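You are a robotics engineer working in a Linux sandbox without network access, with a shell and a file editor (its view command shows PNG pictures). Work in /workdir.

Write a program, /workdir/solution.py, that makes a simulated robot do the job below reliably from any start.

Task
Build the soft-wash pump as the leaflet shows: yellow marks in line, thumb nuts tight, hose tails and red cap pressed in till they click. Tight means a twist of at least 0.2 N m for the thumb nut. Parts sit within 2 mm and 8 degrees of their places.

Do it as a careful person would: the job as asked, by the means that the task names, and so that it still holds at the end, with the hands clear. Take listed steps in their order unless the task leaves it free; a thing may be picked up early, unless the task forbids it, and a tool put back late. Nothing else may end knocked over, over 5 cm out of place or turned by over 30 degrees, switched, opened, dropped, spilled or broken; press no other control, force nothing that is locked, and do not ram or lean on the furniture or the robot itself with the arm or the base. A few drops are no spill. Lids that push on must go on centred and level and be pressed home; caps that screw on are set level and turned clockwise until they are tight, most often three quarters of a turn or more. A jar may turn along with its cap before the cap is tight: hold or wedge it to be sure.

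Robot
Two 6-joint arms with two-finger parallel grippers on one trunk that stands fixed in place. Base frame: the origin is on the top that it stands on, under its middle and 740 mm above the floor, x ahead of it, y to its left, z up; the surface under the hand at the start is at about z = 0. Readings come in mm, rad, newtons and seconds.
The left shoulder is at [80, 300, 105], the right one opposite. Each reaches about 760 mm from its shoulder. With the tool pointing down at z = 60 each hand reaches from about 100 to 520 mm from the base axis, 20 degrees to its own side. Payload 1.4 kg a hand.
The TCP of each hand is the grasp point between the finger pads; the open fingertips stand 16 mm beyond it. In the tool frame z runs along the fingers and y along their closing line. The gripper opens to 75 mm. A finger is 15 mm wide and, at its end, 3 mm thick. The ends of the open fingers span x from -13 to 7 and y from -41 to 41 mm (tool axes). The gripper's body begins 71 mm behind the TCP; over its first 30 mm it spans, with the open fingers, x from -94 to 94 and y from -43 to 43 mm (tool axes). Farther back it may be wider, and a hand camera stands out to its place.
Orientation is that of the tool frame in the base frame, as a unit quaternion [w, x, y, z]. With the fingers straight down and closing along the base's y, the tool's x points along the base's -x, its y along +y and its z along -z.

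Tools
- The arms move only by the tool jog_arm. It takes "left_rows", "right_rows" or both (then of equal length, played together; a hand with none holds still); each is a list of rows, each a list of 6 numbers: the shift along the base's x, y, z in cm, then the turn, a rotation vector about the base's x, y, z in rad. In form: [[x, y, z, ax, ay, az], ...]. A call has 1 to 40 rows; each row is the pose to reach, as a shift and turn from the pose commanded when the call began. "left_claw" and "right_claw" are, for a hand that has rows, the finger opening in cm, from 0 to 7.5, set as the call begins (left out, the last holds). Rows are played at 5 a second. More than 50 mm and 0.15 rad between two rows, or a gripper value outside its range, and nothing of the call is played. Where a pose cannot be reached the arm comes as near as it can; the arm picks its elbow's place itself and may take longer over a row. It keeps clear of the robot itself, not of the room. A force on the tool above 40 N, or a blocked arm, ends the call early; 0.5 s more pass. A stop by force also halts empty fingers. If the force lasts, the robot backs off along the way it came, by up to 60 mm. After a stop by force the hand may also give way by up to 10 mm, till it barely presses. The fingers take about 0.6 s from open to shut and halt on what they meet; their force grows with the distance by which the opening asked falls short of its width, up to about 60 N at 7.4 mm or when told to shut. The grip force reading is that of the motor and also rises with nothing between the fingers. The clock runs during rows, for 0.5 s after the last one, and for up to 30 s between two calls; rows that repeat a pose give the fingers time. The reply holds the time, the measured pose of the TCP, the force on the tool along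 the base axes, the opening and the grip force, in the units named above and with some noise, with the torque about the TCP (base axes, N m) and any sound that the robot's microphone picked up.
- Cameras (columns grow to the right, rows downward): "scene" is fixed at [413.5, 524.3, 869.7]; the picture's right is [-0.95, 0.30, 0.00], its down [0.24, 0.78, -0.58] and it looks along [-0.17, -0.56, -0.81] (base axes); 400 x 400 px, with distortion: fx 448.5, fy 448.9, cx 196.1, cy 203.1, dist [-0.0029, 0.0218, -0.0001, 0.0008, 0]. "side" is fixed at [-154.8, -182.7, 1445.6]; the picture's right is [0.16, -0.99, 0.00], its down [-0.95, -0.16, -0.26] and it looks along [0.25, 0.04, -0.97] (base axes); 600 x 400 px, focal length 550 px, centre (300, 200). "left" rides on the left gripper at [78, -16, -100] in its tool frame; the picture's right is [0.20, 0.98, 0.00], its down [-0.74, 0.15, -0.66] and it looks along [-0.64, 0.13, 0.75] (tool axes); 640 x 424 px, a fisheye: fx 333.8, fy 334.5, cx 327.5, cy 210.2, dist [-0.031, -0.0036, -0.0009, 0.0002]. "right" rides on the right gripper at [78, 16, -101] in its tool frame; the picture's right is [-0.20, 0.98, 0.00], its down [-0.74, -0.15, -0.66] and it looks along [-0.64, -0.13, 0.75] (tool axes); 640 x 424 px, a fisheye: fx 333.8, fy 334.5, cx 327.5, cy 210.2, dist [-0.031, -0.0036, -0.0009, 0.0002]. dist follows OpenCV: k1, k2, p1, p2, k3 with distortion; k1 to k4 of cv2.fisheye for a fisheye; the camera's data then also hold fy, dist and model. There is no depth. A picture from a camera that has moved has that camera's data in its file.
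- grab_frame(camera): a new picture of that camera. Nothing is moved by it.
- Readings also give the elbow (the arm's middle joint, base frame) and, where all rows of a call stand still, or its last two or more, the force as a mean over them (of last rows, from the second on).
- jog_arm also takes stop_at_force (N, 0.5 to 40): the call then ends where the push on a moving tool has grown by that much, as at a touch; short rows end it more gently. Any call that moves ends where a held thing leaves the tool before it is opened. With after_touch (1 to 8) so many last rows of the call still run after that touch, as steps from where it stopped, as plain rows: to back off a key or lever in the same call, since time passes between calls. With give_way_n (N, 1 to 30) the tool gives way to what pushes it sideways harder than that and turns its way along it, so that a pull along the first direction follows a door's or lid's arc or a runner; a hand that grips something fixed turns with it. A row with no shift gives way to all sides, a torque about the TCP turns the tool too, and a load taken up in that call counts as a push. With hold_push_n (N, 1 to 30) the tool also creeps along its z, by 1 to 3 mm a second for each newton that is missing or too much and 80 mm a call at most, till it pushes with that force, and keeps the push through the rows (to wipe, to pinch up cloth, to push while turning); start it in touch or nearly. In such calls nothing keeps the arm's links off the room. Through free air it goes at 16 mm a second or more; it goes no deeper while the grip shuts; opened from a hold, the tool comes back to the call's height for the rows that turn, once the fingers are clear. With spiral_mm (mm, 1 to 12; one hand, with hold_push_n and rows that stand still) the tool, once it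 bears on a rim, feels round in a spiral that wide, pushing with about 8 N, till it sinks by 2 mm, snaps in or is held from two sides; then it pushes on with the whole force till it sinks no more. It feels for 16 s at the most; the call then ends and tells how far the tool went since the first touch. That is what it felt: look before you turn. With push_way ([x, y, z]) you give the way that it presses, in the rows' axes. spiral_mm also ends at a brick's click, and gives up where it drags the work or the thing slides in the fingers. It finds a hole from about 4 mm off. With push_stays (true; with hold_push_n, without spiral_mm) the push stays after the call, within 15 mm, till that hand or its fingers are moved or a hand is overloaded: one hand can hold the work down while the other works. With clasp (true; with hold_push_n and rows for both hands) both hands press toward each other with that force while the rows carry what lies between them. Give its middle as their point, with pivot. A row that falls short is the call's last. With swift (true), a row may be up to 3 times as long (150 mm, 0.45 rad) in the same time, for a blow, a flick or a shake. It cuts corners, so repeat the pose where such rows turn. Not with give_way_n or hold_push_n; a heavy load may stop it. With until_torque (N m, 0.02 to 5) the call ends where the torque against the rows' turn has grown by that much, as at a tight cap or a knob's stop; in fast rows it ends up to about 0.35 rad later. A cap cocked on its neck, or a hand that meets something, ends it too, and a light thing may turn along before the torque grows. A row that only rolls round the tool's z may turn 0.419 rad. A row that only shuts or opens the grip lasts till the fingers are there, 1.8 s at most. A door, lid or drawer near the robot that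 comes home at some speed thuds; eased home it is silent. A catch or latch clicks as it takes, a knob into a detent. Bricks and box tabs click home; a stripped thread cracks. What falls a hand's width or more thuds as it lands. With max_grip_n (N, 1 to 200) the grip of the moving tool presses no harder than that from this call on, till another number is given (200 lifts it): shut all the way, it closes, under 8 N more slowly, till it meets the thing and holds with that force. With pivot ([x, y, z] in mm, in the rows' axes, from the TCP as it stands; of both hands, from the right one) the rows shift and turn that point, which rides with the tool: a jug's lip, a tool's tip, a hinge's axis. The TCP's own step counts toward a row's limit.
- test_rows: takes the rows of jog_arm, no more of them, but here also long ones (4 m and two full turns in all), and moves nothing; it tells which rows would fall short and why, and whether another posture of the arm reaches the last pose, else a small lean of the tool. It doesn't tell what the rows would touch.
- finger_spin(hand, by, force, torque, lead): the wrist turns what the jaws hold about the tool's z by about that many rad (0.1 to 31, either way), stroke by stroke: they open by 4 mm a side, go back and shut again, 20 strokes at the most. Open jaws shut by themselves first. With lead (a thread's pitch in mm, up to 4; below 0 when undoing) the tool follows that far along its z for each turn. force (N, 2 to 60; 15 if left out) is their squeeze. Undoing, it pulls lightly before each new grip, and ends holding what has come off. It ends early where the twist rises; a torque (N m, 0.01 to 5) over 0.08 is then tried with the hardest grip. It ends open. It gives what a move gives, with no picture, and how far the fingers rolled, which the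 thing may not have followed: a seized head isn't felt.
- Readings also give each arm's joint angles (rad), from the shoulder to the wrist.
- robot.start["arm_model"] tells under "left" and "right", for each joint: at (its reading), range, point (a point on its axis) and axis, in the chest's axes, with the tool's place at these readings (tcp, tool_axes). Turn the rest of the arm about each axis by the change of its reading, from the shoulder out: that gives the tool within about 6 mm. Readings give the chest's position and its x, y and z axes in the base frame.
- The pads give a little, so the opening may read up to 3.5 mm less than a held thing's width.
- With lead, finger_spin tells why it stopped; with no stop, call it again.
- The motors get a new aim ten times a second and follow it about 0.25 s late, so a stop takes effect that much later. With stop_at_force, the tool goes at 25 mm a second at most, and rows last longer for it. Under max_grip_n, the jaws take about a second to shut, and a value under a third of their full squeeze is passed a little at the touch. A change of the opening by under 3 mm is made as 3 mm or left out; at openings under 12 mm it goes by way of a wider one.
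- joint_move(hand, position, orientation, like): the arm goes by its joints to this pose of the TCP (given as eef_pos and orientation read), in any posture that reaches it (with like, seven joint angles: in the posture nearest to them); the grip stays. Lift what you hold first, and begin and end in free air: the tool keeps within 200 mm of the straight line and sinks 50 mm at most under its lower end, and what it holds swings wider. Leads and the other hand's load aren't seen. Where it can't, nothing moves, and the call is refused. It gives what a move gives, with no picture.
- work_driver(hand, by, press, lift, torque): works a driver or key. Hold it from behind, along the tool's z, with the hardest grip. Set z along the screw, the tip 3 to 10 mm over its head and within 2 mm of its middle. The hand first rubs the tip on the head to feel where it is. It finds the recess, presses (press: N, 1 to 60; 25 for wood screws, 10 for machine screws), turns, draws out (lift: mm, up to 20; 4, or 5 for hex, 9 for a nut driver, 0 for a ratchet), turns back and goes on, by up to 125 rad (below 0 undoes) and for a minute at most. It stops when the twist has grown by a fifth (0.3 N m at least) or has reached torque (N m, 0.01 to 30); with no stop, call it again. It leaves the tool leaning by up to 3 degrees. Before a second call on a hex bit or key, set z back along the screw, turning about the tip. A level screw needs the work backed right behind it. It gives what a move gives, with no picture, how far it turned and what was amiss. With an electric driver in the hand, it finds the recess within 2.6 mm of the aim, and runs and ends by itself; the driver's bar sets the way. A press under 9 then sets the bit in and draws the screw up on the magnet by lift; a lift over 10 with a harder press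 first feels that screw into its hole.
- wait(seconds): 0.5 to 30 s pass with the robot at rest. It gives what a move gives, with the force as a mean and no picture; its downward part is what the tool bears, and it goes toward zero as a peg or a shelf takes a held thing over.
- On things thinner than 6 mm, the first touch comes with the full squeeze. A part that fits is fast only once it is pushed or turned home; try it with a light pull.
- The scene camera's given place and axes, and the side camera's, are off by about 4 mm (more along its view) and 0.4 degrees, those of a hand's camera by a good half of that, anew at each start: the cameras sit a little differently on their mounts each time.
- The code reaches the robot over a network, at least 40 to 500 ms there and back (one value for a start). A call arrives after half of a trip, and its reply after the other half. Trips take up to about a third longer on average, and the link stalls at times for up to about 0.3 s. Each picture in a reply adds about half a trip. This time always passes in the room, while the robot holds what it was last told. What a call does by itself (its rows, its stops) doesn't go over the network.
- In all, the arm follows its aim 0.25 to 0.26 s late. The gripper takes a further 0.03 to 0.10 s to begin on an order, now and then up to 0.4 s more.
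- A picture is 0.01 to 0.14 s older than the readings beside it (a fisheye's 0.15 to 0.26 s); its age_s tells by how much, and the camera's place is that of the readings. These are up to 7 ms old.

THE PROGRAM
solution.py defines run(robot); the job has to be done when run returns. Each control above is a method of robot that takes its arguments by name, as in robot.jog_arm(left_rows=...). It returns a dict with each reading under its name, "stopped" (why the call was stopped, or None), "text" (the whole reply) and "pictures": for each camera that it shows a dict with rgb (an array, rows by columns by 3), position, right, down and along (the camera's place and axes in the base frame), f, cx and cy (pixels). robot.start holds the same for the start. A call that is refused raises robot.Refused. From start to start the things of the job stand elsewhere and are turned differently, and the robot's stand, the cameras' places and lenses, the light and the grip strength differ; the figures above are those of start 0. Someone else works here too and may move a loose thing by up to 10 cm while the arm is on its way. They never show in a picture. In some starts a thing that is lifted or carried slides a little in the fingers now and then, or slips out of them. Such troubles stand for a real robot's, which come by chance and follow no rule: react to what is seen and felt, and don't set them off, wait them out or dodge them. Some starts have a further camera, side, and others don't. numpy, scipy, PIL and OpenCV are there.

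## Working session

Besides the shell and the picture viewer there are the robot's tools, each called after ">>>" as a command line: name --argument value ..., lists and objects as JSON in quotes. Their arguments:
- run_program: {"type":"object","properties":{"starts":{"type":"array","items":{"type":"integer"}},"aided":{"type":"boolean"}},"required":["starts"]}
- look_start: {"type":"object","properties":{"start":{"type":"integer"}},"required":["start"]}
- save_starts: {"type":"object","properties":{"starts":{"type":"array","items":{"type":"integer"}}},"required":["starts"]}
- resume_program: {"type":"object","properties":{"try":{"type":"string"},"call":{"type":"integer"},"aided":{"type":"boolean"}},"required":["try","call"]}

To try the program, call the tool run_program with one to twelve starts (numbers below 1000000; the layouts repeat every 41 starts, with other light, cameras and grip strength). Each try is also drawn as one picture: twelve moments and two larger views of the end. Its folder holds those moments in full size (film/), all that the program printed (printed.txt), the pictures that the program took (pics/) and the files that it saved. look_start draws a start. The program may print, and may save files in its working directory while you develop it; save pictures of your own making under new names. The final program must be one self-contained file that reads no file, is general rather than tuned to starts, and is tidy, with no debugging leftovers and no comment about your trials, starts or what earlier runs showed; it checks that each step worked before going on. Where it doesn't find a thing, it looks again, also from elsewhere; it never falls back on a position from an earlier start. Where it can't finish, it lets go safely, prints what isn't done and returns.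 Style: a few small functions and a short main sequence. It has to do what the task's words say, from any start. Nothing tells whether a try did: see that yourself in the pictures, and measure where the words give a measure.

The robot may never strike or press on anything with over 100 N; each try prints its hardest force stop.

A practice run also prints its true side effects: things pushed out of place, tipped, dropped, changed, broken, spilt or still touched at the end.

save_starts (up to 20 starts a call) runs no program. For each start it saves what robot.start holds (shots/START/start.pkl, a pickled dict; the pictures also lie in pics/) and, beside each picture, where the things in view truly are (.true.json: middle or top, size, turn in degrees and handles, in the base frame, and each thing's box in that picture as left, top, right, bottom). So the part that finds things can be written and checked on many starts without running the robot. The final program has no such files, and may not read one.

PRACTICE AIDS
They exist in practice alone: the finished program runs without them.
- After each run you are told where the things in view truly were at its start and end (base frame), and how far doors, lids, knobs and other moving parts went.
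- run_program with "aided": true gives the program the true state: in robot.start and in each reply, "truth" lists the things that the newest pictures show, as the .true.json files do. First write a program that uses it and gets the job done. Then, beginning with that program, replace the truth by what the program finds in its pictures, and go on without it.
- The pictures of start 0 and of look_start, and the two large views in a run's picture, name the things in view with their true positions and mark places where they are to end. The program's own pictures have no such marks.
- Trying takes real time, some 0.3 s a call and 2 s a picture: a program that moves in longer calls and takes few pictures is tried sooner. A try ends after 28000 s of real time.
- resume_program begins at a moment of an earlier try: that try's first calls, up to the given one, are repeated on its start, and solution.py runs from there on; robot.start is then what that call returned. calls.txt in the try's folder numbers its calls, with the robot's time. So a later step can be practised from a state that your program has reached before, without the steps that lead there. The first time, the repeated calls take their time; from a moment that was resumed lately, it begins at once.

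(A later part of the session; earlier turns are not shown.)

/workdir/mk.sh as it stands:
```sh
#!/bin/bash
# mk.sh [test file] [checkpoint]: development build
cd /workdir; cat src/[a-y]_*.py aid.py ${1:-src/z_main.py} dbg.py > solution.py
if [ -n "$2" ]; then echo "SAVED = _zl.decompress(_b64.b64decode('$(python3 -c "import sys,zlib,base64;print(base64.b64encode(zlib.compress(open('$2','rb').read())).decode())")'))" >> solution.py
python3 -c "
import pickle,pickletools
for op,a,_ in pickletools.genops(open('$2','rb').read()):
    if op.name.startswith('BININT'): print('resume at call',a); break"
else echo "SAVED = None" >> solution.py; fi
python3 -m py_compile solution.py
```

```bash
cd /workdir; cat src/z_main.py src/k_survey.py src/i_colour.py
```

```text
# ---------------------------------------------------------------- the job

TRIES = 12


def prepare(scene):
    """Finds the motor, learns the arms' errors by it, and finds the parts."""
    if scene.motor is None:
        find_motor(scene)
    for arm in scene.arms:
        learn_errors(scene, arm)
    for _ in range(2):
        if missing(scene):
            look_over_bench(scene)


def free_hands(scene):
    """Lifts both hands clear and puts down what they hold."""
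    for arm in scene.arms if scene.motor else []:
        if arm.held is not None:
            arm.glide(shifted(arm.tool(), UP * 20))
            put_down(scene, arm)
        arm.sweep(lifted(scene, arm, arm.aim))


def add_part(scene, seat):
    """Takes a step of the leaflet on from where it stands."""
    if len(scene.built) == scene.done + 1:
        mount(scene, seat)
    if seat.kind == "nut":
        tighten(scene, seat)
    elif seat.kind in LEDGES:
        press_home(scene, seat)


def persist(scene, step, *details):
    """Does a step, and begins it anew with free hands for as long as it fails."""
    for attempt in range(TRIES):
        try:
            if attempt:
                free_hands(scene)
            return step(scene, *details)
        except (Trouble, scene.robot.Refused) as trouble:
            note(None, 'TROUBLE', trouble)
            print(f"Trying again: {trouble}")
    raise Trouble("a step failed too often")


def build(scene):
    for seat in STEPS[scene.done:]:
        persist(scene, add_part, seat)
        scene.done += 1
        checkpoint(scene, scene.done)


def run(robot):
    scene = restore(robot, SAVED) if SAVED else Scene(robot)
    try:
        if not SAVED: persist(scene, prepare); checkpoint(scene, 0)
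        build(scene)
        print("The pump is built.")
    except (Trouble, robot.Refused) as trouble:
        print(f"Stopped, as {trouble}. Not done:", ", ".join(seat.kind for seat in STEPS[scene.done:]))
    if scene.motor is not None:
        with contextlib.suppress(Trouble, robot.Refused):
            free_hands(scene)
            for arm in scene.arms:
                park(scene, arm)


# ---------------------------------------------------------------- finding the parts

def survey(scene, arm, spots, times=2, most=7):
    """Pictures from high up that together show each of the spots so many times."""
    take_turn(scene, arm, 0)
    draw, count = scene.dice.uniform, 400
    flip = scene.dice.choice((-1, 1), count)
    postures = np.c_[draw(-1, 1.7, count) * arm.side, draw(-0.3, 0.5, count), draw(1.1, 1.8, count),
                     draw(1.2, 1.42, count), flip * draw(0.3, 0.9, count), -flip * draw(1.2, 1.9, count)]
    postures = postures[scene.clearance(arm, postures, 0) > 30]
    lens, covers = arm.shot(), []
    for lens.frame in arm.tool(postures) @ arm.lens():
        away = lens.frame[:3, 3] - spots
        near = (np.linalg.norm(away, axis=1) < 540) & (unit(away)[:, 2] > 0.6)
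        covers.append(near & lens.shows(lens.project(spots)) & scene.in_sight(lens.frame[:3, 3], spots, scene.pump()))
    covers, needed, chosen = np.array(covers), np.full(len(spots), float(times)), []
    while len(chosen) < most:
        gain = covers @ needed.clip(0) ** 2 * [all(np.abs(q - postures[k]).max() > 0.25 for k in chosen) for q in postures]
        if gain.max() < 1:
            break
        chosen.append(gain.argmax())
        needed -= covers[chosen[-1]]
    shots = []
    for angles in sorted(postures[chosen], key=lambda q: (q[5] > 0, q[0] * q[5])):
        with contextlib.suppress(Trouble):
            shots.append(look_from(scene, arm, angles))
    return shots


def spots_of(scene, arm):
    """Points on the mat that this arm is the nearer one to, and reaches."""
    spots = np.array([(x, y, 12.0) for x in range(-45, 680, 45) for y in range(-760, 761, 45)])
    keep = (spots[:, 1] * arm.side > -30) & (np.linalg.norm(spots - arm.chain.base, axis=1) < 640)
    keep &= MAT.distance(apply(inv(scene.ground()), spots)) < -60
    return spots[keep & (scene.gaps(spots + 6 * UP, 0.0, []) > 0)]


def surplus(scene, kind):
    """How many more parts of this kind are known than the pump needs."""
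    return sum(shape is SHAPES[kind] for shape, _ in scene.bodies()) - sum(seat.kind == kind for seat in STEPS)


def missing(scene):
    return [kind for kind in KINDS if surplus(scene, kind) < 0]


def look_over_bench(scene):
    """Finds the leaflet and the parts in pictures of the whole bench."""
    shots = [shot for arm in scene.arms[::-1] for shot in survey(scene, arm, spots_of(scene, arm))]
    note(None, 'SURVEY', [shot.n for shot in shots])
    if scene.leaflet is None:
        read_unexplained(scene, shots)
        find_leaflet(scene, shots)
    take_stock(scene, shots)


def look_around(scene, place):
    """Finds the parts near a place."""
    spots = np.array([(x, y, 12.0) for x in range(-120, 121, 30) for y in range(-120, 121, 30)]) + place * (1, 1, 0)
    arm = min(scene.arms, key=lambda arm: np.linalg.norm(place - arm.chain.base))
    shots = survey(scene, arm, spots, 2, 4)
    note(None, 'AROUND', place, [shot.n for shot in shots])
    take_stock(scene, shots, place, 150)


def seek(scene, kind):
    """A loose part of this kind. What is missing is looked for where it was last seen, then everywhere."""
    if scene.last_seen is not None:
        look_around(scene, scene.last_seen)
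        scene.last_seen = None
        if missing(scene):
            look_over_bench(scene)
    for attempt in range(3):
        things = [thing for thing in scene.loose if thing.kind == kind]
        if things:
            return min(things, key=lambda thing: (len(scene.failures(thing)), scene.level(thing.middle)))
        scene.loose = [] if attempt else [thing for thing in scene.loose if surplus(scene, thing.kind) <= 0]
        look_over_bench(scene)
    raise Trouble(f"no {kind} was found")


# ---------------------------------------------------------------- hues

# Logarithms of red to green and of blue to green, less those of the mat.
TINTS = [("mat", 0, 0), ("mat", -0.05, -0.05), ("grey", 0.22, 0.2), ("grey", 0.24, 0.08), ("green", -0.36, -0.28),
         ("blue", -0.12, 0.5), ("brass", 0.3, -0.26), ("brass", 0.15, -0.38), ("orange", 0.8, -0.42), ("red", 0.72, 0.1)]
HUES = {name: k for k, name in enumerate(["mat", "tray", "red", "orange", "brass", "green", "blue", "grey"])}
GLARE = {"brass": "grey", "orange": "brass"}
UNKNOWN = -1


def worth_of(hue):
    """How much a pixel of each hue, or of none, speaks for a face of this hue."""
    worth = np.full(len(HUES) + 1, 0.2, np.float32)
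    worth[[HUES["mat"], HUES["tray"], UNKNOWN, HUES[GLARE.get(hue, hue)], HUES[hue]]] = -1, -0.4, 0, 0.7, 1
    return worth


WORTH = np.array([worth_of(hue) for hue in HUES])


def morphed(image, how, width):
    disc = cv2.getStructuringElement(cv2.MORPH_ELLIPSE, (int(width) | 1,) * 2)
    return cv2.morphologyEx(image.astype(np.float32), how, disc)


def uneven(light, face, size):
    """The pixels that edges set off from the plain face about them, leaving out its dark holes."""
    steep = morphed(cv2.blur(light, (2, 2)), cv2.MORPH_GRADIENT, 3)
    dark = morphed(light < np.median(light[face]) - 0.7, cv2.MORPH_OPEN, 0.35 * size)
    edges = face & (steep > 2 * np.median(steep[face]) + 0.04) & (morphed(dark, cv2.MORPH_DILATE, 0.35 * size + 5) == 0)
    return morphed(morphed(edges, cv2.MORPH_CLOSE, 0.7 * size), cv2.MORPH_OPEN, 0.35 * size) > 0


def read_hues(scene, shot):
    """Gives each pixel its hue. Pixels on the furniture or on the robot get none, but for parts in front of them."""
    rows, columns = shot.masked.shape
    pixels = np.stack(np.meshgrid(np.arange(1.5, columns, 4), np.arange(1.5, rows, 4)), -1)
    eye, flat = shot.frame[:3, 3], pixels.reshape(-1, 2)
    ground, rays = shot.on_level(flat, 0), shot.rays(flat)

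    def spread(mask):
        return cv2.resize(mask.reshape(pixels.shape[:2]).astype(np.float32), (columns, rows)) > 0.3

    blind = hidden(eye, ground, scene.uprights() + scene.pump(), -4) | (MAT.distance(apply(inv(scene.ground()), ground)) > 0)
    for arm in scene.arms:
        centres, radii = arm.balls(shot.angles if arm is shot.arm else shot.others, 75)
        keep = slice(-4, None) if arm is shot.arm else radii > 7
        away = centres[keep] - eye
        blind |= (rays @ away.T > np.sqrt(np.maximum((away ** 2).sum(1) - (radii[keep] + 5) ** 2, 0))).any(1)
    blind = spread(blind) | shot.masked
    blind[np.hypot(*(np.moveaxis(np.mgrid[:rows, :columns][::-1], 0, -1) - shot.centre).T).T > 0.97 * shot.focal[0]] = True
    stand = spread(hidden(eye, ground, [(STAND, scene.ground())], -4))
    trays = spread(hidden(eye, ground, scene.trays(), -4))
    logs = np.log(shot.rgb + 4)
    mat = ~(blind | stand | trays | spread(hidden(eye, ground, scene.bodies(), -4)))
    if mat.sum() > 8000:
        shot.arm.mat_colour = np.median(logs[mat][::7], 0)
    logs -= shot.arm.mat_colour
    red, blue = logs[..., 0] - logs[..., 1], logs[..., 2] - logs[..., 1]
    nearest = np.argmin([(red - a) ** 2 + (blue - b) ** 2 for _, a, b in TINTS], 0)
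    hues = np.array([HUES[name] for name, _, _ in TINTS], np.int16)[nearest]
    shot.tints = hues.copy()
    light = logs.mean(2)
    size = int(13 * max(1, 260 / eye[2]))
    around = cv2.morphologyEx(light, cv2.MORPH_CLOSE, np.ones((size,) * 2))
    around = cv2.morphologyEx(around, cv2.MORPH_OPEN, np.ones((3 * size,) * 2))
    dull = light < np.maximum(around, np.median(light[trays & ~blind]) if (trays & ~blind).any() else -FAR) + 0.25
    rack = spread(RACK.distance(apply(inv(scene.ground()), shot.on_level(flat, RACK_TOP) * (1, 1, 0))) < -7)
    if (rack & ~blind).any():
        dull &= ~uneven(light, rack & ~blind, size)
    hues[(trays & dull & (hues == HUES["grey"])) | (stand & np.isin(hues, (HUES["grey"], HUES["blue"])))] = HUES["tray"]
    hues[blind] = UNKNOWN
    shot.hues = hues


class TopView:
    """The share of each hue over a square of the bench, as the shots show it."""

    CELL = 3.0

    def __init__(self, shots, middle, reach, height=12.0, tints=False):
        steps = np.arange(-reach, reach + 1, self.CELL)
        self.places = np.stack(np.meshgrid(steps + middle[0], steps + middle[1], [height], indexing="ij"), -1)[:, :, 0]
        self.votes = np.zeros((len(HUES),) + self.places.shape[:2], np.float32)
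        flat = self.places.reshape(-1, 3)
        for shot in shots:
            pixels = shot.project(flat).reshape(self.places.shape[:2] + (2,)).astype(np.float32)
            labels = (shot.tints if tints else shot.hues).astype(np.float32)
            labels[shot.masked] = UNKNOWN
            hues = cv2.remap(labels, pixels, None, cv2.INTER_NEAREST, borderValue=UNKNOWN)
            away = shot.frame[:3, 3] - self.places
            weight = np.clip((unit(away)[..., 2] - 0.42) * 4, 0, 1) * (np.linalg.norm(away, axis=2) < 640)
            self.votes += (hues == np.arange(len(HUES))[:, None, None]) * weight
        self.seen = self.votes.sum(0) - 0.6 * self.votes[HUES["tray"]]

    def share(self, hues, outer, inner=-1.0):
        """The share of the hues on a ring about each cell."""
        steps = np.arange(-int(outer / self.CELL), int(outer / self.CELL) + 1) * self.CELL
        radius = np.hypot(*np.meshgrid(steps, steps))
        band = ((radius <= outer) & (radius > inner)).astype(np.float32)
        part, whole = (cv2.filter2D(cells, -1, band / band.sum()) for cells in (self.votes[np.unique(hues)].sum(0), self.seen))
        return part / np.maximum(whole, 0.5)

    def near(self, place, radius):
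        return np.linalg.norm(self.places[..., :2] - place[:2], axis=2) < radius

    def peak(self, scores):
        best = np.unravel_index(scores.argmax(), scores.shape)
        return self.places[best], scores[best]


def find_leaflet(scene, shots):
    """Fits the leaflet's lower edge and corners to where the mat ends."""
    view = TopView(shots, apply(scene.ground(), (200, 0, 0)), 360, height=0.0, tints=True)
    mat = cv2.blur(np.minimum(view.votes[HUES["mat"]] / np.maximum(0.4 * view.seen, 0.3), 1), (3, 3))
    along, back = np.linspace(-200, 200, 21), np.linspace(6, 40, 5)
    inner = np.array([(7, y, 0) for y in along] + [(x, y, 0) for x in back for y in (-203, 203)])
    outer = np.array([(-7, y, 0) for y in along] + [(x, y, 0) for x in back for y in (-217, 217)])

    def score(frames):
        cells = [(np.einsum("nij,kj->nki", frames[:, :2, :3], points) + frames[:, None, :2, 3] - view.places[0, 0, :2])
                 / view.CELL for points in (outer, inner)]
        return np.subtract(*(cv2.remap(mat, c[..., ::-1].astype(np.float32), None, cv2.INTER_LINEAR).mean(1) for c in cells))

    shifts = np.array([standing((x, y, 0)) for x in range(100, 230, 3) for y in range(-99, 100, 3)])
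    frames = [shifts @ standing((0, 0, 0), yaw) for yaw in np.arange(-0.12, 0.121, 0.01)]
    scores = np.array([score(scene.ground() @ some) for some in frames])
    best = np.unravel_index(scores.argmax(), scores.shape)
    scene.leaflet = frames[best[0]][best[1]] if scores[best] > 0.4 else None
```

```bash
cd /workdir; cp -r src /tmp/src_058; cat aid.py dbg.py; ./mk.sh
```

```text
NAME={'cam bearing':'bearing','diaphragm piston':'piston','inlet valve':'inlet','outlet valve':'outlet','thumb nut':'nut','hose tail':'tail','drive housing':'housing','diaphragm plate':'diaphragm','valve plate':'plate','pump cover':'cover'}
def thing_of(t):
    k = NAME.get(t['name']) or ('cap' if 'cap' in t['name'] else None)
    if k is None: return None
    yaw = t['yaw'] + (90 if k in PLATES else 180 if k == 'nut' else 0)
    th = Thing(k, SHAPES[k].resting(np.radians(t['tilt']), np.radians(yaw), np.array(t['centre']) * (1, 1, 0)))
    th.frame[2, 3] += t['centre'][2] - th.middle[2] if abs(t['centre'][2] - th.middle[2]) > 2.5 else 0
    return th


import pickle as _pk, traceback as _tb, io as _io, os as _os, base64 as _b64, zlib as _zl
np.set_printoptions(suppress=True, linewidth=200, precision=1)
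LOG, MOVES, DEG, NOTES = [], [], np.array([1, 1, 1, 57.3, 57.3, 57.3]), []
_shot = Arm.shot
def _s(self):
    s = _shot(self)
    s.n = len(LOG)
    LOG.append(dict(h=self.name, angles=s.angles, gap=self.gap, frame=s.frame, errors=self.errors.copy(), t=self.reply['time_s'], masked=np.packbits(s.masked), draw=[], text=[], truth=TRUTH[0]))
    return s
Arm.shot = _s
CALLS = [0]
def note(shot, *items, draw=()):
    def f(x):
        if isinstance(x, Fit): return 'sh %.2f/%d' % (x.share, x.count)
        if isinstance(x, float): return '%.2f' % x
        return str(x)
    text = ' '.join(map(f, items))
    NOTES.append('c%d ' % CALLS[0] + ('#%d ' % shot.n if shot is not None else '') + text)
    if shot is not None:
        LOG[shot.n]['text'].append(text); LOG[shot.n]['others'] = getattr(shot, 'others', None)
        for bodies, frame, others in draw:
            view = shot.close_up() if len(bodies) == 1 and bodies[0][0] is not SHAPES['motor'] else shot
            LOG[shot.n]['draw'].append(view.outline([(s, frame @ a) for s, a in bodies], others)[1].astype(np.float32))
            LOG[shot.n].setdefault('fits', []).append(([(next(k for k in SHAPES if SHAPES[k] is s), a) for s, a in bodies], frame))
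class _Proxy:
    def __init__(s, r): s.r = r; s.start = r.start; s.Refused = r.Refused
    def __getattr__(s, name):
        fn = getattr(s.r, name)
        def call(**o):
            rep = fn(**o); CALLS[0] += 1
            if 'truth' in rep: TRUTH[0] = rep['truth']
            if name in ('grab_frame', 'test_rows'): return rep
            for l in rep['text'].split('\n'):
                if l and not (l.startswith(('left_', 'right_', 'time_s', 'chest', 'head pan')) or 'joints allow' in l): note(None, '  !', l[:300])
            return rep
        return call
TRUTH = [None]
_play = Arm.play
def _p(self, path, **o):
    a0, q0 = self.aim, self.angles
    r = _play(self, path, **o)
    MOVES.append(dict(c=CALLS[0], h=self.name, aim0=a0, q0=q0, path=np.array(path), q=self.angles, o=o, force=self.force, moment=self.reply[self.name + '_moment'], gap=self.gap))
    return r
Arm.play = _p
class _P(_pk.Pickler):
    def persistent_id(s, o):
        if isinstance(o, _Proxy): return 'robot'
        if isinstance(o, type) and globals().get(o.__name__) is o and o.__module__ == Arm.__module__: return 'class ' + o.__name__
        if isinstance(o, Shape):
            for k in SHAPES:
                if SHAPES[k] is o: return 'shape ' + k
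        if isinstance(o, Shot): return 'none'
        if isinstance(o, dict) and 'pictures' in o: return 'reply'
def checkpoint(scene, name):
    b = _io.BytesIO(); _P(b).dump((CALLS[0], scene)); open('cp_%s.pkl' % name, 'wb').write(b.getvalue()); note(None, 'CHECKPOINT', name)
def restore(robot, data):
    class U(_pk.Unpickler):
        def persistent_load(s, i): return robot if i == 'robot' else robot.start if i == 'reply' else None if i == 'none' else globals()[i[6:]] if i[0] == 'c' else SHAPES[i[6:]]
    CALLS[0], scene = U(_io.BytesIO(data)).load()
    scene.vain = []
    return scene
_run = run
def run(robot):
    try:
        _run(_Proxy(robot))
    except Exception:
        note(None, _tb.format_exc()); print(_tb.format_exc()[-600:])
    open('notes.txt', 'w').write('\n'.join(NOTES) + '\n')
    _pk.dump(({k: v for k, v in robot.start.items() if k != 'truth'}, LOG, MOVES), open('log.pkl', 'wb'))
TRIES = 8
```

>>> run_program --starts '[381,405,391,422]'

```text
start 381: the program ran to its end; ended at 2904 s after 1254 calls; force stops 0; side effects: none; picture: runs/059_start381/film.png
truly, at the start (base frame, mm): cam bearing middle [435.0, -180.0, 6.0], turned 10.0 degrees; drive housing middle [227.0, 269.0, 10.0], turned -14.0 degrees; diaphragm plate middle [265.0, 496.0, 8.0], turned 119.0 degrees; diaphragm piston middle [173.0, -33.0, 8.0], turned -58.0 degrees; inlet valve middle [462.0, 176.0, 8.0], turned 174.0 degrees; diaphragm piston middle [506.0, -130.0, 8.0], turned -139.0 degrees; inlet valve middle [487.0, -81.0, 8.0], turned 58.0 degrees; diaphragm piston middle [180.0, -150.0, 8.0], turned 15.0 degrees; inlet valve middle [229.0, -89.0, 8.0], turned -45.0 degrees; valve plate middle [412.0, 346.0, 15.0], turned -85.0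 degrees; outlet valve middle [247.0, 179.0, 8.0], turned 91.0 degrees; pump cover middle [493.0, 500.0, 22.0], turned -66.0 degrees; thumb nut middle [539.0, -84.0, 13.0], turned 160.0 degrees; thumb nut middle [464.0, 243.0, 13.0], turned 8.0 degrees; thumb nut middle [217.0, 130.0, 13.0], turned 34.0 degrees; hose tail middle [365.0, 42.0, 25.0], turned -81.0 degrees
truly, at the end (base frame, mm): cam bearing middle [355.0, 185.0, 108.0], turned 9.0 degrees; drive housing middle [355.0, 186.0, 112.0], turned 29.0 degrees; diaphragm plate middle [355.0, 185.0, 130.0], turned 29.0 degrees; inlet valve middle [367.0, 208.0, 148.0], turned -80.0 degrees; inlet valve middle [366.0, 164.0, 148.0], turned -15.0 degrees; valve plate middle [355.0, 186.0, 141.0], turned -91.0 degrees; outlet valve middle [354.0, 186.0, 158.0], turned 151.0 degrees; pump cover middle [355.0, 186.0, 168.0], turned -91.0 degrees; thumb nut middle [398.0, 184.0, 180.0], turned 162.0 degrees; thumb nut middle [333.0, 148.0, 180.0], turned 138.0 degrees; thumb nut middle [334.0, 223.0, 180.0], turned 95.0 degrees; hose tail middle [374.0, 217.0, 186.0], turned -66.0 degrees; hose tail middle [373.0, 153.0, 186.0], turned -99.0 degrees; pressure cap middle [355.0, 186.0, 194.0], turned 25.0 degrees; pump motor middle [355.0, 185.0, 90.0], turned -91.0 degrees
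Trying again: the inlet was missed
Trying again: the tail lies otherwise than was thought
Trying again: the tail lies otherwise than was thought
The pump is built.

start 405: the program ran to its end; ended at 1564 s after 757 calls; force stops 0; side effects: none; picture: runs/059_start405/film.png
truly, at the start (base frame, mm): cam bearing middle [87.0, -20.0, 6.0], turned 16.0 degrees; drive housing middle [187.0, 580.0, 10.0], turned -103.0 degrees; diaphragm plate middle [130.0, 159.0, 8.0], turned 173.0 degrees; diaphragm piston middle [400.0, 125.0, 8.0], turned 131.0 degrees; inlet valve middle [213.0, 46.0, 8.0], turned -59.0 degrees; diaphragm piston middle [136.0, 45.0, 8.0], turned 6.0 degrees; inlet valve middle [198.0, -73.0, 8.0], turned 134.0 degrees; diaphragm piston middle [301.0, 104.0, 8.0], turned -81.0 degrees; inlet valve middle [471.0, -55.0, 8.0], turned 18.0 degrees; valve plate middle [325.0, 343.0, 15.0], turned -94.0 degrees; outlet valve middle [413.0, -81.0, 8.0], turned 1.0 degrees; pump cover middle [412.0, 533.0, 22.0], turned 7.0 degrees; thumb nut middle [222.0, -165.0, 13.0], turned 21.0 degrees; thumb nut middle [287.0, -213.0, 13.0], turned 24.0 degrees; thumb nut middle [38.0, 100.0, 13.0], turned -110.0 degrees; hose tail middle [423.0, 196.0, 8.0], turned 138.0 degrees
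truly, at the end (base frame, mm): cam bearing middle [305.0, 185.0, 108.0], turned 31.0 degrees; drive housing middle [305.0, 185.0, 112.0], turned 150.0 degrees; diaphragm plate middle [305.0, 184.0, 130.0], turned 150.0 degrees; diaphragm piston middle [317.0, 162.0, 127.0], turned -149.0 degrees; inlet valve middle [317.0, 162.0, 148.0], turned -27.0 degrees; diaphragm piston middle [318.0, 206.0, 127.0], turned 48.0 degrees; inlet valve middle [317.0, 205.0, 148.0], turned 172.0 degrees; diaphragm piston middle [279.0, 184.0, 127.0], turned 11.0 degrees; inlet valve middle [500.0, -81.0, 8.0], turned 51.0 degrees; valve plate middle [305.0, 184.0, 141.0], turned -90.0 degrees; outlet valve middle [413.0, -81.0, 8.0], turned 1.0 degrees; pump cover middle [412.0, 533.0, 22.0], turned 7.0 degrees; thumb nut middle [222.0, -165.0, 13.0], turned 21.0 degrees; thumb nut middle [287.0, -213.0, 13.0], turned 24.0 degrees; thumb nut middle [38.0, 100.0, 13.0], turned -110.0 degrees; hose tail middle [423.0, 196.0, 8.0], turned 138.0 degrees
Trying again: the bearing is not where it was
Trying again: the piston lies otherwise than was thought
Trying again: the piston lies otherwise than was thought
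Trying again: the piston is not where it was
Trying again: the piston lies otherwise than was thought
Trying again: the piston lies otherwise than was thought
Trying again: the inlet was missed
Trying again: the inlet is not where it was
apfunc(a, 'reshape', shape, order=order)
    return _wrapit(obj, method, *args, **kwds)
    conv = _array_converter(obj)
ValueError: setting an array element with a sequence. The requested array has an inhomogeneous shape after 1 dimensions. The detected shape was (186,) + inhomogeneous part.

start 391: the program ran to its end; ended at 3184 s after 1301 calls; force stops 0; side effects: none; picture: runs/059_start391/film.png
truly, at the start (base frame, mm): cam bearing middle [110.0, 59.0, 6.0], turned -108.0 degrees; drive housing middle [239.0, 263.0, 10.0], turned -143.0 degrees; diaphragm plate middle [186.0, 474.0, 8.0], turned -4.0 degrees; diaphragm piston middle [443.0, -3.0, 8.0], turned -46.0 degrees; inlet valve middle [51.0, -58.0, 8.0], turned 84.0 degrees; diaphragm piston middle [253.0, 46.0, 8.0], turned -1.0 degrees; inlet valve middle [475.0, -117.0, 8.0], turned -62.0 degrees; diaphragm piston middle [186.0, 5.0, 8.0], turned 117.0 degrees; inlet valve middle [443.0, 77.0, 8.0], turned -34.0 degrees; valve plate middle [442.0, 244.0, 15.0], turned -97.0 degrees; outlet valve middle [457.0, 142.0, 8.0], turned -93.0 degrees; pump cover middle [422.0, 410.0, 22.0], turned 29.0 degrees; thumb nut middle [174.0, -245.0, 13.0], turned -179.0 degrees; thumb nut middle [190.0, -85.0, 13.0], turned 14.0 degrees; thumb nut middle [235.0, 95.0, 13.0], turned 68.0 degrees; hose tail middle [248.0, -177.0, 8.0], turned 34.0 degrees
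truly, at the end (base frame, mm): cam bearing middle [355.0, 85.0, 108.0], turned -136.0 degrees; drive housing middle [355.0, 85.0, 112.0], turned -90.0 degrees; diaphragm plate middle [355.0, 85.0, 130.0], turned -91.0 degrees; diaphragm piston middle [330.0, 86.0, 127.0], turned -89.0 degrees; inlet valve middle [367.0, 64.0, 148.0], turned 167.0 degrees; diaphragm piston middle [367.0, 64.0, 127.0], turned 6.0 degrees; inlet valve middle [368.0, 107.0, 148.0], turned -29.0 degrees; diaphragm piston middle [368.0, 108.0, 127.0], turned 94.0 degrees; inlet valve middle [330.0, 86.0, 148.0], turned 98.0 degrees; valve plate middle [355.0, 85.0, 141.0], turned -90.0 degrees; outlet valve middle [355.0, 86.0, 158.0], turned -85.0 degrees; pump cover middle [355.0, 85.0, 168.0], turned -90.0 degrees; thumb nut middle [398.0, 84.0, 180.0], turned 175.0 degrees; thumb nut middle [334.0, 122.0, 180.0], turned 38.0 degrees; thumb nut middle [333.0, 48.0, 180.0], turned 114.0 degrees; hose tail middle [374.0, 53.0, 186.0], turned -117.0 degrees
Trying again: the inlet is not where it was
Trying again: the inlet did not go in
Trying again: the inlet lies otherwise than was thought
Trying again: the inlet lies otherwise than was thought
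The pump is built.

start 422: the program ran to its end; ended at 3169 s after 1403 calls; force stops 0; side effects: none; picture: runs/059_start422/film.png
truly, at the start (base frame, mm): cam bearing middle [435.0, -180.0, 6.0], turned 10.0 degrees; drive housing middle [227.0, 269.0, 10.0], turned -14.0 degrees; diaphragm plate middle [265.0, 496.0, 8.0], turned 119.0 degrees; diaphragm piston middle [173.0, -33.0, 8.0], turned -58.0 degrees; inlet valve middle [462.0, 176.0, 8.0], turned 174.0 degrees; diaphragm piston middle [506.0, -130.0, 8.0], turned -139.0 degrees; inlet valve middle [487.0, -81.0, 8.0], turned 58.0 degrees; diaphragm piston middle [180.0, -150.0, 8.0], turned 15.0 degrees; inlet valve middle [229.0, -89.0, 8.0], turned -45.0 degrees; valve plate middle [412.0, 346.0, 15.0], turned -85.0 degrees; outlet valve middle [247.0, 179.0, 8.0], turned 91.0 degrees; pump cover middle [493.0, 500.0, 22.0], turned -66.0 degrees; thumb nut middle [539.0, -84.0, 13.0], turned 160.0 degrees; thumb nut middle [464.0, 243.0, 13.0], turned 8.0 degrees; thumb nut middle [217.0, 130.0, 13.0], turned 34.0 degrees; hose tail middle [365.0, 42.0, 25.0], turned -81.0 degrees
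truly, at the end (base frame, mm): cam bearing middle [355.0, 185.0, 108.0], turned 44.0 degrees; drive housing middle [355.0, 186.0, 112.0], turned 30.0 degrees; diaphragm plate middle [355.0, 185.0, 130.0], turned 30.0 degrees; diaphragm piston middle [367.0, 207.0, 127.0], turned 33.0 degrees; inlet valve middle [213.0, 10.0, 8.0], turned -136.0 degrees; diaphragm piston middle [572.0, -127.0, 8.0], turned -140.0 degrees; inlet valve middle [366.0, 164.0, 148.0], turned 71.0 degrees; diaphragm piston middle [368.0, 164.0, 127.0], turned 75.0 degrees; inlet valve middle [366.0, 207.0, 148.0], turned 51.0 degrees; valve plate middle [354.0, 186.0, 141.0], turned -91.0 degrees; outlet valve middle [247.0, 179.0, 8.0], turned 91.0 degrees; pump cover middle [493.0, 500.0, 22.0], turned -66.0 degrees; thumb nut middle [539.0, -84.0, 13.0], turned 160.0 degrees; thumb nut middle [464.0, 243.0, 13.0], turned 8.0 degrees; thumb nut middle [217.0, 130.0, 13.0], turned 34.0 degrees; hose tail middle [329.0, 186.0, 136.0], turned -57.0 degrees
Trying again: the piston was missed
Trying again: the inlet did not go in
Trying again: the inlet did not go in
Trying again: the inlet did not go in
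Trying again: the inlet did not go in
Trying again: the inlet did not go in
Trying again: the inlet did not go in
Trying again: the inlet did not go in
Trying again: the inlet did not go in
Stopped, as a step failed too often. Not done: inlet, outlet, cover, nut, nut, nut, cap, tail, tail
```

```bash
cd /workdir; uptime; nproc; tail -32 runs/059_start405/notes.txt | cut -c1-220; echo ------; grep -n "FOUND\|TROUBLE\|INSPECT.*piston\|CHECKPOINT\|SURVEY\|AROUND" runs/059_start422/notes.txt | cut -c1-200 | head -70
```

```text
 11:04:53 up 20:04,  0 users,  load average: 0.05, 0.03, 0.03
2
c757 guesses inlet 90 e0.66 f0.59 a35 =0.87; inlet 90 e0.60 f0.43 a53 =0.81; inlet 0 e0.76 f0.40 a18 =0.73;
c757 FOUND inlet [494.7 -82.8   7.7] 90.01 0.66 0.59
c757 Traceback (most recent call last):
  File "solution.py", line 2392, in run
    _run(_Proxy(robot))
    ~~~~^^^^^^^^^^^^^^^
  File "solution.py", line 2317, in run
    build(scene)
    ~~~~~^^^^^^^
  File "solution.py", line 2308, in build
    persist(scene, add_part, seat)
    ~~~~~~~^^^^^^^^^^^^^^^^^^^^^^^
  File "solution.py", line 2299, in persist
    return step(scene, *details)
  File "solution.py", line 2286, in add_part
    mount(scene, seat)
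    ~~~~~^^^^^^^^^^^^^
  File "solution.py", line 2094, in mount
    arm = fetch(scene, seat)
  File "solution.py", line 2065, in fetch
    rescue = plan_rescue(scene, thing) if move is None and seat.kind not in PLATES else None
             ~~~~~~~~~~~^^^^^^^^^^^^^^
  File "solution.py", line 1669, in plan_rescue
    costs = np.reshape([costs for _, costs in tried], (2, len(holds), -1))
    return _wrapfunc(a, 'reshape', shape, order=order)
    return _wrapit(obj, method, *args, **kwds)
    conv = _array_converter(obj)
ValueError: setting an array element with a sequence. The requested array has an inhomogeneous shape after 1 dimensions. The detected shape was (186,) + inhomogeneous part.

------
1:c104 SURVEY [20, 21, 22, 23, 25, 26, 27, 28, 29, 30, 31]
2:c104 FOUND housing [225.9 270.   10. ] 0.00 0.95 0.66
3:c104 FOUND diaphragm [263.1 498.1   7.8] 0.00 0.88 0.96
4:c104 FOUND plate [410.6 347.8  15. ] 0.00 0.94 0.99
5:c104 FOUND cover [490.8 503.1  21.5] 0.00 0.85 0.93
7:c104 FOUND cap [476.7  75.8  12. ] 0.00 0.82 0.81
9:c104 FOUND bearing [ 433.6 -180.2    6. ] 0.00 0.86 0.76
13:c104 FOUND nut [463.9 244.8  12.7] 90.01 0.75 0.93
15:c104 FOUND nut [536.7 -84.8  12.7] 90.01 0.69 0.88
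17:c104 FOUND nut [216.8 131.   12.7] 90.01 0.76 0.94
19:c104 FOUND inlet [228.2 -89.2   8. ] 0.00 0.77 0.83
21:c104 FOUND inlet [483.7 -80.2   8. ] 0.00 0.85 0.90
23:c104 FOUND inlet [459.4 177.2   8. ] 0.00 0.89 0.89
25:c104 FOUND outlet [246.  180.4   8. ] 0.00 0.87 0.93
27:c104 FOUND piston [171.1 -33.    7.8] 0.00 0.57 0.89
29:c104 FOUND piston [ 179.6 -150.8    7.8] 0.00 0.58 0.98
31:c104 FOUND tail [325.4  90.5   8.4] 97.98 0.69 0.85
33:c104 FOUND piston [ 504.4 -129.2    7.8] 0.00 0.71 0.99
35:c104 FOUND piston [367.5  38.8  22.8] 0.00 0.73 0.97
42:c148 SURVEY [33, 34, 35, 36, 37, 39, 40, 41, 42, 43, 44, 45]
54:c148 CHECKPOINT 0
74:c177 CHECKPOINT hover1
90:c192 CHECKPOINT 1
105:c215 CHECKPOINT hover2
120:c236 CHECKPOINT 2
136:c259 CHECKPOINT hover3
151:c277 CHECKPOINT 3
155:c285 #77 INSPECT piston piston [2.1 1.4 0.3] 0.00 0.81 0.98
169:c300 CHECKPOINT hover4
184:c314 CHECKPOINT 4
188:c322 #87 INSPECT piston piston [ 0.7  4.2 -0.8] 0.00 0.75 0.99
202:c337 CHECKPOINT hover5
217:c351 CHECKPOINT 5
221:c359 #97 INSPECT piston piston [ 0.6  4.3 -3.2] 0.00 0.78 0.93
238:c384 TROUBLE the piston was missed
242:c393 #102 INSPECT piston piston [-6.7  8.3  0. ] 0.00 0.56 0.80
259:c414 CHECKPOINT hover6
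286:c439 CHECKPOINT 6
302:c464 CHECKPOINT hover7
317:c482 CHECKPOINT 7
334:c507 CHECKPOINT hover8
349:c521 CHECKPOINT 8
376:c560 CHECKPOINT hover9
391:c574 CHECKPOINT 9
409:c599 CHECKPOINT hover10
473:c668 TROUBLE the inlet did not go in
491:c700 CHECKPOINT hover10
555:c769 TROUBLE the inlet did not go in
573:c803 CHECKPOINT hover10
637:c872 TROUBLE the inlet did not go in
656:c908 CHECKPOINT hover10
720:c977 TROUBLE the inlet did not go in
738:c1011 CHECKPOINT hover10
802:c1080 TROUBLE the inlet did not go in
821:c1114 CHECKPOINT hover10
885:c1184 TROUBLE the inlet did not go in
904:c1218 CHECKPOINT hover10
968:c1287 TROUBLE the inlet did not go in
986:c1321 CHECKPOINT hover10
1050:c1390 TROUBLE the inlet did not go in
```

```bash
cd /workdir; grep -n "FOUND\|TROUBLE\|INSPECT.*tail\|SURVEY\|AROUND" runs/059_start381/notes.txt | cut -c1-160 | tail -32; cat src/l_grasps.py
```

```text
3:c104 FOUND diaphragm [261.6 498.3   7.8] 0.00 0.89 0.98
4:c104 FOUND plate [410.5 349.5  15. ] 0.00 0.94 0.99
5:c104 FOUND cover [491.  504.5  21.5] 0.00 0.82 0.93
7:c104 FOUND cap [478.8  76.6  12. ] 0.00 0.82 0.90
9:c104 FOUND bearing [ 433.8 -178.8    6. ] 0.00 0.89 0.72
13:c104 FOUND nut [538.2 -81.1  12.7] 90.01 0.65 0.88
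15:c104 FOUND nut [463.  245.7  12.7] 90.01 0.73 0.96
17:c104 FOUND nut [217.4 132.2  12.7] 90.01 0.75 0.95
19:c104 FOUND inlet [485.6 -78.1   8. ] 0.00 0.96 0.92
21:c104 FOUND inlet [461.2 179.3   8. ] 0.00 0.93 0.88
23:c104 FOUND inlet [229.4 -88.2   8. ] 0.00 0.77 0.73
25:c104 FOUND outlet [246.7 181.3   8. ] 0.00 0.81 0.95
27:c104 FOUND piston [173.5 -32.1   7.8] 0.00 0.61 0.99
29:c104 FOUND piston [ 180.  -148.4    7.8] 0.00 0.63 1.00
31:c104 FOUND tail [326.6  92.    8.4] 97.98 0.71 0.92
33:c104 FOUND piston [ 505.4 -127.2    7.8] 0.00 0.61 0.99
35:c104 FOUND tail [364.7  45.   36. ] 0.00 0.89 0.83
286:c416 TROUBLE the inlet was missed
704:c996 #211 INSPECT tail piston [-3.3  0.4 -0.1] 157.93 0.68 0.65
706:c999 #212 INSPECT tail tail [-4.   0.1 -0.6] 1.53 0.67 0.66
719:c1030 #217 INSPECT tail tail [ 0.6  1.2 -1.3] 1.86 0.67 1.00
767:c1090 #230 INSPECT tail piston [ -7.   -1.4 -12.7] 61.31 0.53 0.59
770:c1093 #231 INSPECT tail piston [ -5.8  -0.  -13.2] 180.01 0.45 0.58
771:c1093 TROUBLE the tail lies otherwise than was thought
772:c1139 SURVEY [233, 234, 235, 236, 237, 239, 240, 241, 242, 243, 244, 245]
774:c1139 FOUND tail [363.4  43.4  36. ] 0.00 0.86 0.98
782:c1146 #246 INSPECT tail piston [  3.   -1.3 -13.2] 180.01 0.65 0.65
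785:c1149 #247 INSPECT tail piston [ -2.8   2.  -13.2] 0.00 0.51 0.55
786:c1149 TROUBLE the tail lies otherwise than was thought
787:c1192 SURVEY [249, 250, 251, 252, 254, 255, 256, 257, 258, 259, 260]
789:c1192 FOUND tail [362.5  44.3  36. ] 0.00 0.85 0.99
800:c1199 #261 INSPECT tail tail [-1.   1.5 -7. ] 0.00 0.61 0.47


# ---------------------------------------------------------------- choosing grasps

# The band of a part that is gripped: its heights, its width and its distance from the axis.
Hold = namedtuple("Hold", "low high width aside", defaults=(0,))
HOLDS = {"housing": Hold(0, 20, 18, 43), "diaphragm": Hold(4, 16, 15.8), "plate": Hold(20, 30, 21.8),
         "cover": Hold(18, 34, 38), "bearing": Hold(0, 12, 32), "piston": Hold(6.8, 15.6, 17.8),
         "inlet": Hold(6, 16, 15.4), "outlet": Hold(6, 16, 15.4), "nut": Hold(20, 32, 25.6),
         "tail": Hold(10, 22, 16.5), "cap": Hold(0, 24, 31.6)}
# An arm's grasp in the part's axes, the way by which the hand draws off, and the stop to leave the part at, if any.
Move = namedtuple("Move", "arm grasp hold way stop")
SIDES = 36
AROUND = np.array([standing((0, 0, 0), yaw) for yaw in np.arange(SIDES) * 2 * np.pi / SIDES])
PICK_SLACK, RELEASE_SLACK, HOVER, NEVER = 14.0, 6.0, 40.0, 1e3


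@functools.lru_cache(None)
def grasps_of(kind):
    """Tool poses in the part's axes, by style and by side, and how poor the hold of each style is."""
    hold, styles, costs = HOLDS[kind], [], []
    band = np.array([(x, 0, z) for x in (-2, 0, 2) for z in np.linspace(hold.low, hold.high, 21)])
    slips = np.array([(0, 0, 0), (2.5, 0, 0), (-2.5, 0, 0), (0, 0, 3.5)])
    pitches = np.arange(-0.8, 0.85, 0.1) if kind in PLATES else np.arange(-2.75, 2.8, 0.125)
    for pitch, share, depth, aside in itertools.product(pitches, (0.35, 0.5, 0.7), (13, 11, 8, 4), {hold.aside, -hold.aside}):
        turn = rot((0, -pitch, 0)) @ TOOL_DOWN
        tool = pose(turn, (0, aside, hold.low + share * (hold.high - hold.low)) - turn @ (2.5 if depth > 9 else 0.5, 0, depth))
        x, _, z = np.moveaxis(apply(inv(tool), band) + slips[:, None], -1, 0)
        inside = (x < FINGER_EDGE) & (z < 16) & (z > -12) & (x > np.maximum(z - 19, -10))
        overlaps = (hold.high - hold.low) * inside.mean(1)
        if overlaps[0] > 4.5:
            styles.append(tool)
            costs.append(10 * np.exp(-overlaps / 4).mean() + 1.5 * abs(pitch) + 4 * max(0, pitch - 1.1))
    return AROUND @ np.array(styles)[:, None], np.array(costs)


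def strain(scene, arm, tools, gaps, rise, bodies):
    """How near the arm comes to its limits and to things when it sinks to these poses, with the two finger gaps."""
    flat = tools.reshape(-1, 4, 4)
    cost = np.full(len(flat), NEVER)
    corners = np.r_[FINGER_BALLS[[0, 2, -1]] + (0, gaps[0] / 2, 0, 0), [(88, 18, -108, 21)]]
    corners = np.r_[corners, corners * (1, -1, 1, 1)]
    good = np.flatnonzero((flat[:, 2, :3] @ corners[:, :3].T + flat[:, 2, 3:] - corners[:, 3]).min(1) > 0)
    paths = arm.solve(np.array([pose(None, UP * height) @ flat[good] for height in (0, 3, rise / 2, rise)]))
    room = np.minimum(arm.chain.room(paths), 1.35 - np.abs(paths[..., 4])).min(0)
    clear, home = np.where(room > 0.04, 99.0, -1), scene.other(arm).home
    for path, gap in zip(paths, gaps * 2):
        free = clear > 0.5
        if free.any():
            clear[free] = np.minimum(clear[free], scene.clearance(arm, path[free], gap, bodies, others=home))
    cost[good] = np.where(clear > 0.5, 8 * np.exp(-clear.clip(0) / 1.5) + 6 * np.exp(-room.clip(0) / 0.08)
                          + 0.4 * paths[0, :, 4] ** 2 + 0.1 * paths[0, :, 5] ** 2, NEVER)
    return cost.reshape(tools.shape[:-2])


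def free_spots(scene, thing):
    """Places on the mat with room for the thing: one between the arms, one before each, then any."""
    spots = np.array([(x, y, 0.0) for x in range(90, 480, 15) for y in range(-540, 541, 15)])
    room = scene.gaps(spots + 5 * UP, 0.0, scene.bodies(thing), 200, floor=False) - thing.shape.radius
    aims = [(220, 0, 0), (280, 250, 0), (280, -250, 0)]
    while True:
        aim = aims.pop(0) if aims else np.r_[scene.dice.uniform((120, -400), (450, 400)), 0]
        spot = spots[np.argmax(4 * room.clip(None, 45) - 500 * (room < 15) - np.linalg.norm(spots - aim, axis=1))]
        room[np.linalg.norm(spots - spot, axis=1) < 40] = 0
        yield spot


class Stop:
    """A pose in which a part can be left, that in which it then rests, and the cost of each grasp for both."""

    def __init__(self, release, rest, leave, take):
        self.release, self.rest, self.leave, self.take = release, rest, leave, take


def grasp_costs(scene, kind, frame, slacks, rise, bodies):
    tools, gaps = frame @ grasps_of(kind)[0], [HOLDS[kind].width + slack for slack in slacks]
    return np.array([strain(scene, arm, tools, gaps, rise, bodies) for arm in scene.arms])


def stops_at(scene, thing, spot):
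    """The poses in which the thing could be put down at the spot, to be gripped anew."""
    shape, bodies = thing.shape, scene.bodies(thing)

    def costs(frame):
        return grasp_costs(scene, thing.kind, frame, [PICK_SLACK] * 2, HOVER, bodies)

    rest = standing(spot)
    if thing.kind in PLATES:
        cost = costs(rest)
        return [Stop(*[rest @ AROUND[k]] * 2, *[np.roll(cost, -k, 2)] * 2) for k in range(SIDES)]
    stops = [Stop(rest, rest, *[costs(rest)] * 2)] if thing.kind != "tail" else []
    if lean(thing.frame) > 0.5:
        tilt = max(tilt for tilt in KINDS[thing.kind].rests if tilt < 2)
        for yaw in scene.dice.uniform(0, 2 * np.pi) + np.arange(6) * np.pi / 3:
            rest = shape.resting(tilt, yaw, spot)
            take = costs(rest)
            release = shape.resting(tilt + 0.33, yaw, spot) if lean(thing.frame) > 2.5 else rest
            stops.append(Stop(release, rest, take if release is rest else costs(release), take))
    return stops


def shunned(scene, thing, tools):
    """A cost for tool poses that are like those that were tried in vain."""
    return sum(8 * np.exp(((tools[..., :3, :3] * vain[:3, :3]).sum((-2, -1)) - 3) / 0.15) for vain in scene.failures(thing))


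def ranked(scene, thing, tools, costs):
    """The indices of the cheapest tool poses, the arm's first. One that is passed over counts as tried in vain."""
    tools = np.broadcast_to(tools, costs.shape + (4, 4))
    for _ in range(60):
        index = np.unravel_index((costs + shunned(scene, thing, tools)).argmin(), costs.shape)
        if costs[index] >= NEVER:
            return
        yield index
        scene.vain.append(tools[index].copy())
        costs[index] = NEVER


def tool_at(thing, move, back=0.0):
    return shifted(thing.frame @ move.grasp, move.way * back)


def first_allowed(scene, thing, moves, spare):
    """The first move that the robot allows with the fingers opened for it, or None."""
    for move in moves:
        take_turn(scene, move.arm, move.hold.width + PICK_SLACK)
        if all(move.arm.may_reach(tool_at(thing, move, back), spare) for back in (0, HOVER + 5)):
            return move
    return None


def plan_move(scene, thing, seats, rise):
    """The move that takes the thing toward its seat, with the stop to leave it at if it can't go straight there."""
    kind, grasps, hold_costs = thing.kind, grasps_of(thing.kind)[0], grasps_of(thing.kind)[1][:, None]

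    def link(take, leave):
        return take + hold_costs + (leave if kind in PLATES else leave.min(2, keepdims=True))

    start = grasp_costs(scene, kind, thing.frame, [PICK_SLACK] * 2, HOVER, scene.bodies())
    goal = np.min([grasp_costs(scene, kind, seat, (RELEASE_SLACK, 0), rise, scene.bodies(thing)) for seat in seats], 0)
    best, stop, stops = link(start, goal), None, []
    for tries, spot in zip(range(7), free_spots(scene, thing)):
        if best.min() < 9 + 4 * tries or start.min() >= NEVER:
            break
        stops += stops_at(scene, thing, spot)
        to_go = np.array([link(each.take, goal).min() for each in stops])
        for near in [stops[k] for k in np.argsort(to_go)[:4]]:
            to_go = np.minimum(to_go, [link(each.take, near.leave).min() + 5 + to_go[stops.index(near)] for each in stops])
        for each, rest in zip(stops, to_go):
            costs = link(start, each.leave) + 5 + rest
            if costs.min() < best.min():
                best, stop = costs, each
    moves = (Move(scene.arms[k[0]], grasps[k[1:]], HOLDS[kind], UP, stop)
             for k in ranked(scene, thing, thing.frame @ grasps, best))
    return first_allowed(scene, thing, moves, 6)


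def plan_rescue(scene, thing):
    """A move that only gets a small part out of a tight place, gripped askew by any of its steps or by its ends."""
    def cost(values, arm, hold):
        yaw, roll, pitch, height, depth = values
        frames = np.tile(np.eye(4), (len(yaw), 1, 1))
        frames[:, :3, :3] = spins(2, yaw) @ spins(0, roll) @ spins(1, pitch) @ TOOL_DOWN
        frames[:, :3, 3] = apply(thing.frame, np.outer(height, UP)) - frames[:, :3, 2] * depth[:, None] - 2.5 * frames[:, :3, 0]
        paths = arm.solve(np.concatenate([frames @ pose(None, -UP * back) for back in (0, 15, HOVER)]))
        clear = scene.clearance(arm, paths, hold.width + PICK_SLACK, others=scene.other(arm).home)
        clear = np.minimum(clear, 40 * arm.chain.room(paths) - 1).reshape(3, -1).min(0)
        skew = np.arcsin(np.abs(frames[:, :3, 1] @ thing.frame[:3, 2])) - LEVEL * (hold.width == thing.shape.height)
        tried.append((frames, 16 * skew ** 2 + 16 * roll ** 2 - 4 * clear.clip(None, 3.5)))
        return tried[-1][1] + shunned(scene, thing, frames)

    half, tried = thing.shape.height / 2, []
    holds = [Hold(low, high, 2 * radius) for _, _, low, high, radius in thing.shape.solids]
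    holds.append(Hold(half - 4, half + 4, 2 * half))
    for arm, hold in itertools.product(scene.arms, holds):
        bounds = [(-np.pi, np.pi), (-0.5, 0.5), (-1.1, 1.1), (hold.low + 3, hold.high - 3), (8, 13)]
        differential_evolution(cost, bounds, (arm, hold), "randtobest1bin", 30, 20, tol=0, polish=False, vectorized=True,
                               updating="deferred", seed=scene.dice)
    costs = np.reshape([costs for _, costs in tried], (2, len(holds), -1))
    tools = np.reshape([frames for frames, _ in tried], costs.shape + (4, 4))
    note(None, 'RESCUE', costs.min(2), (costs < 8).sum(2), len(scene.failures(thing)))
    moves = (Move(scene.arms[k[0]], inv(thing.frame) @ tools[k], holds[k[1]], -tools[k][:3, 2], None)
             for k in ranked(scene, thing, tools, np.where(costs < 8, costs, NEVER)))
    return first_allowed(scene, thing, moves, 0)
```

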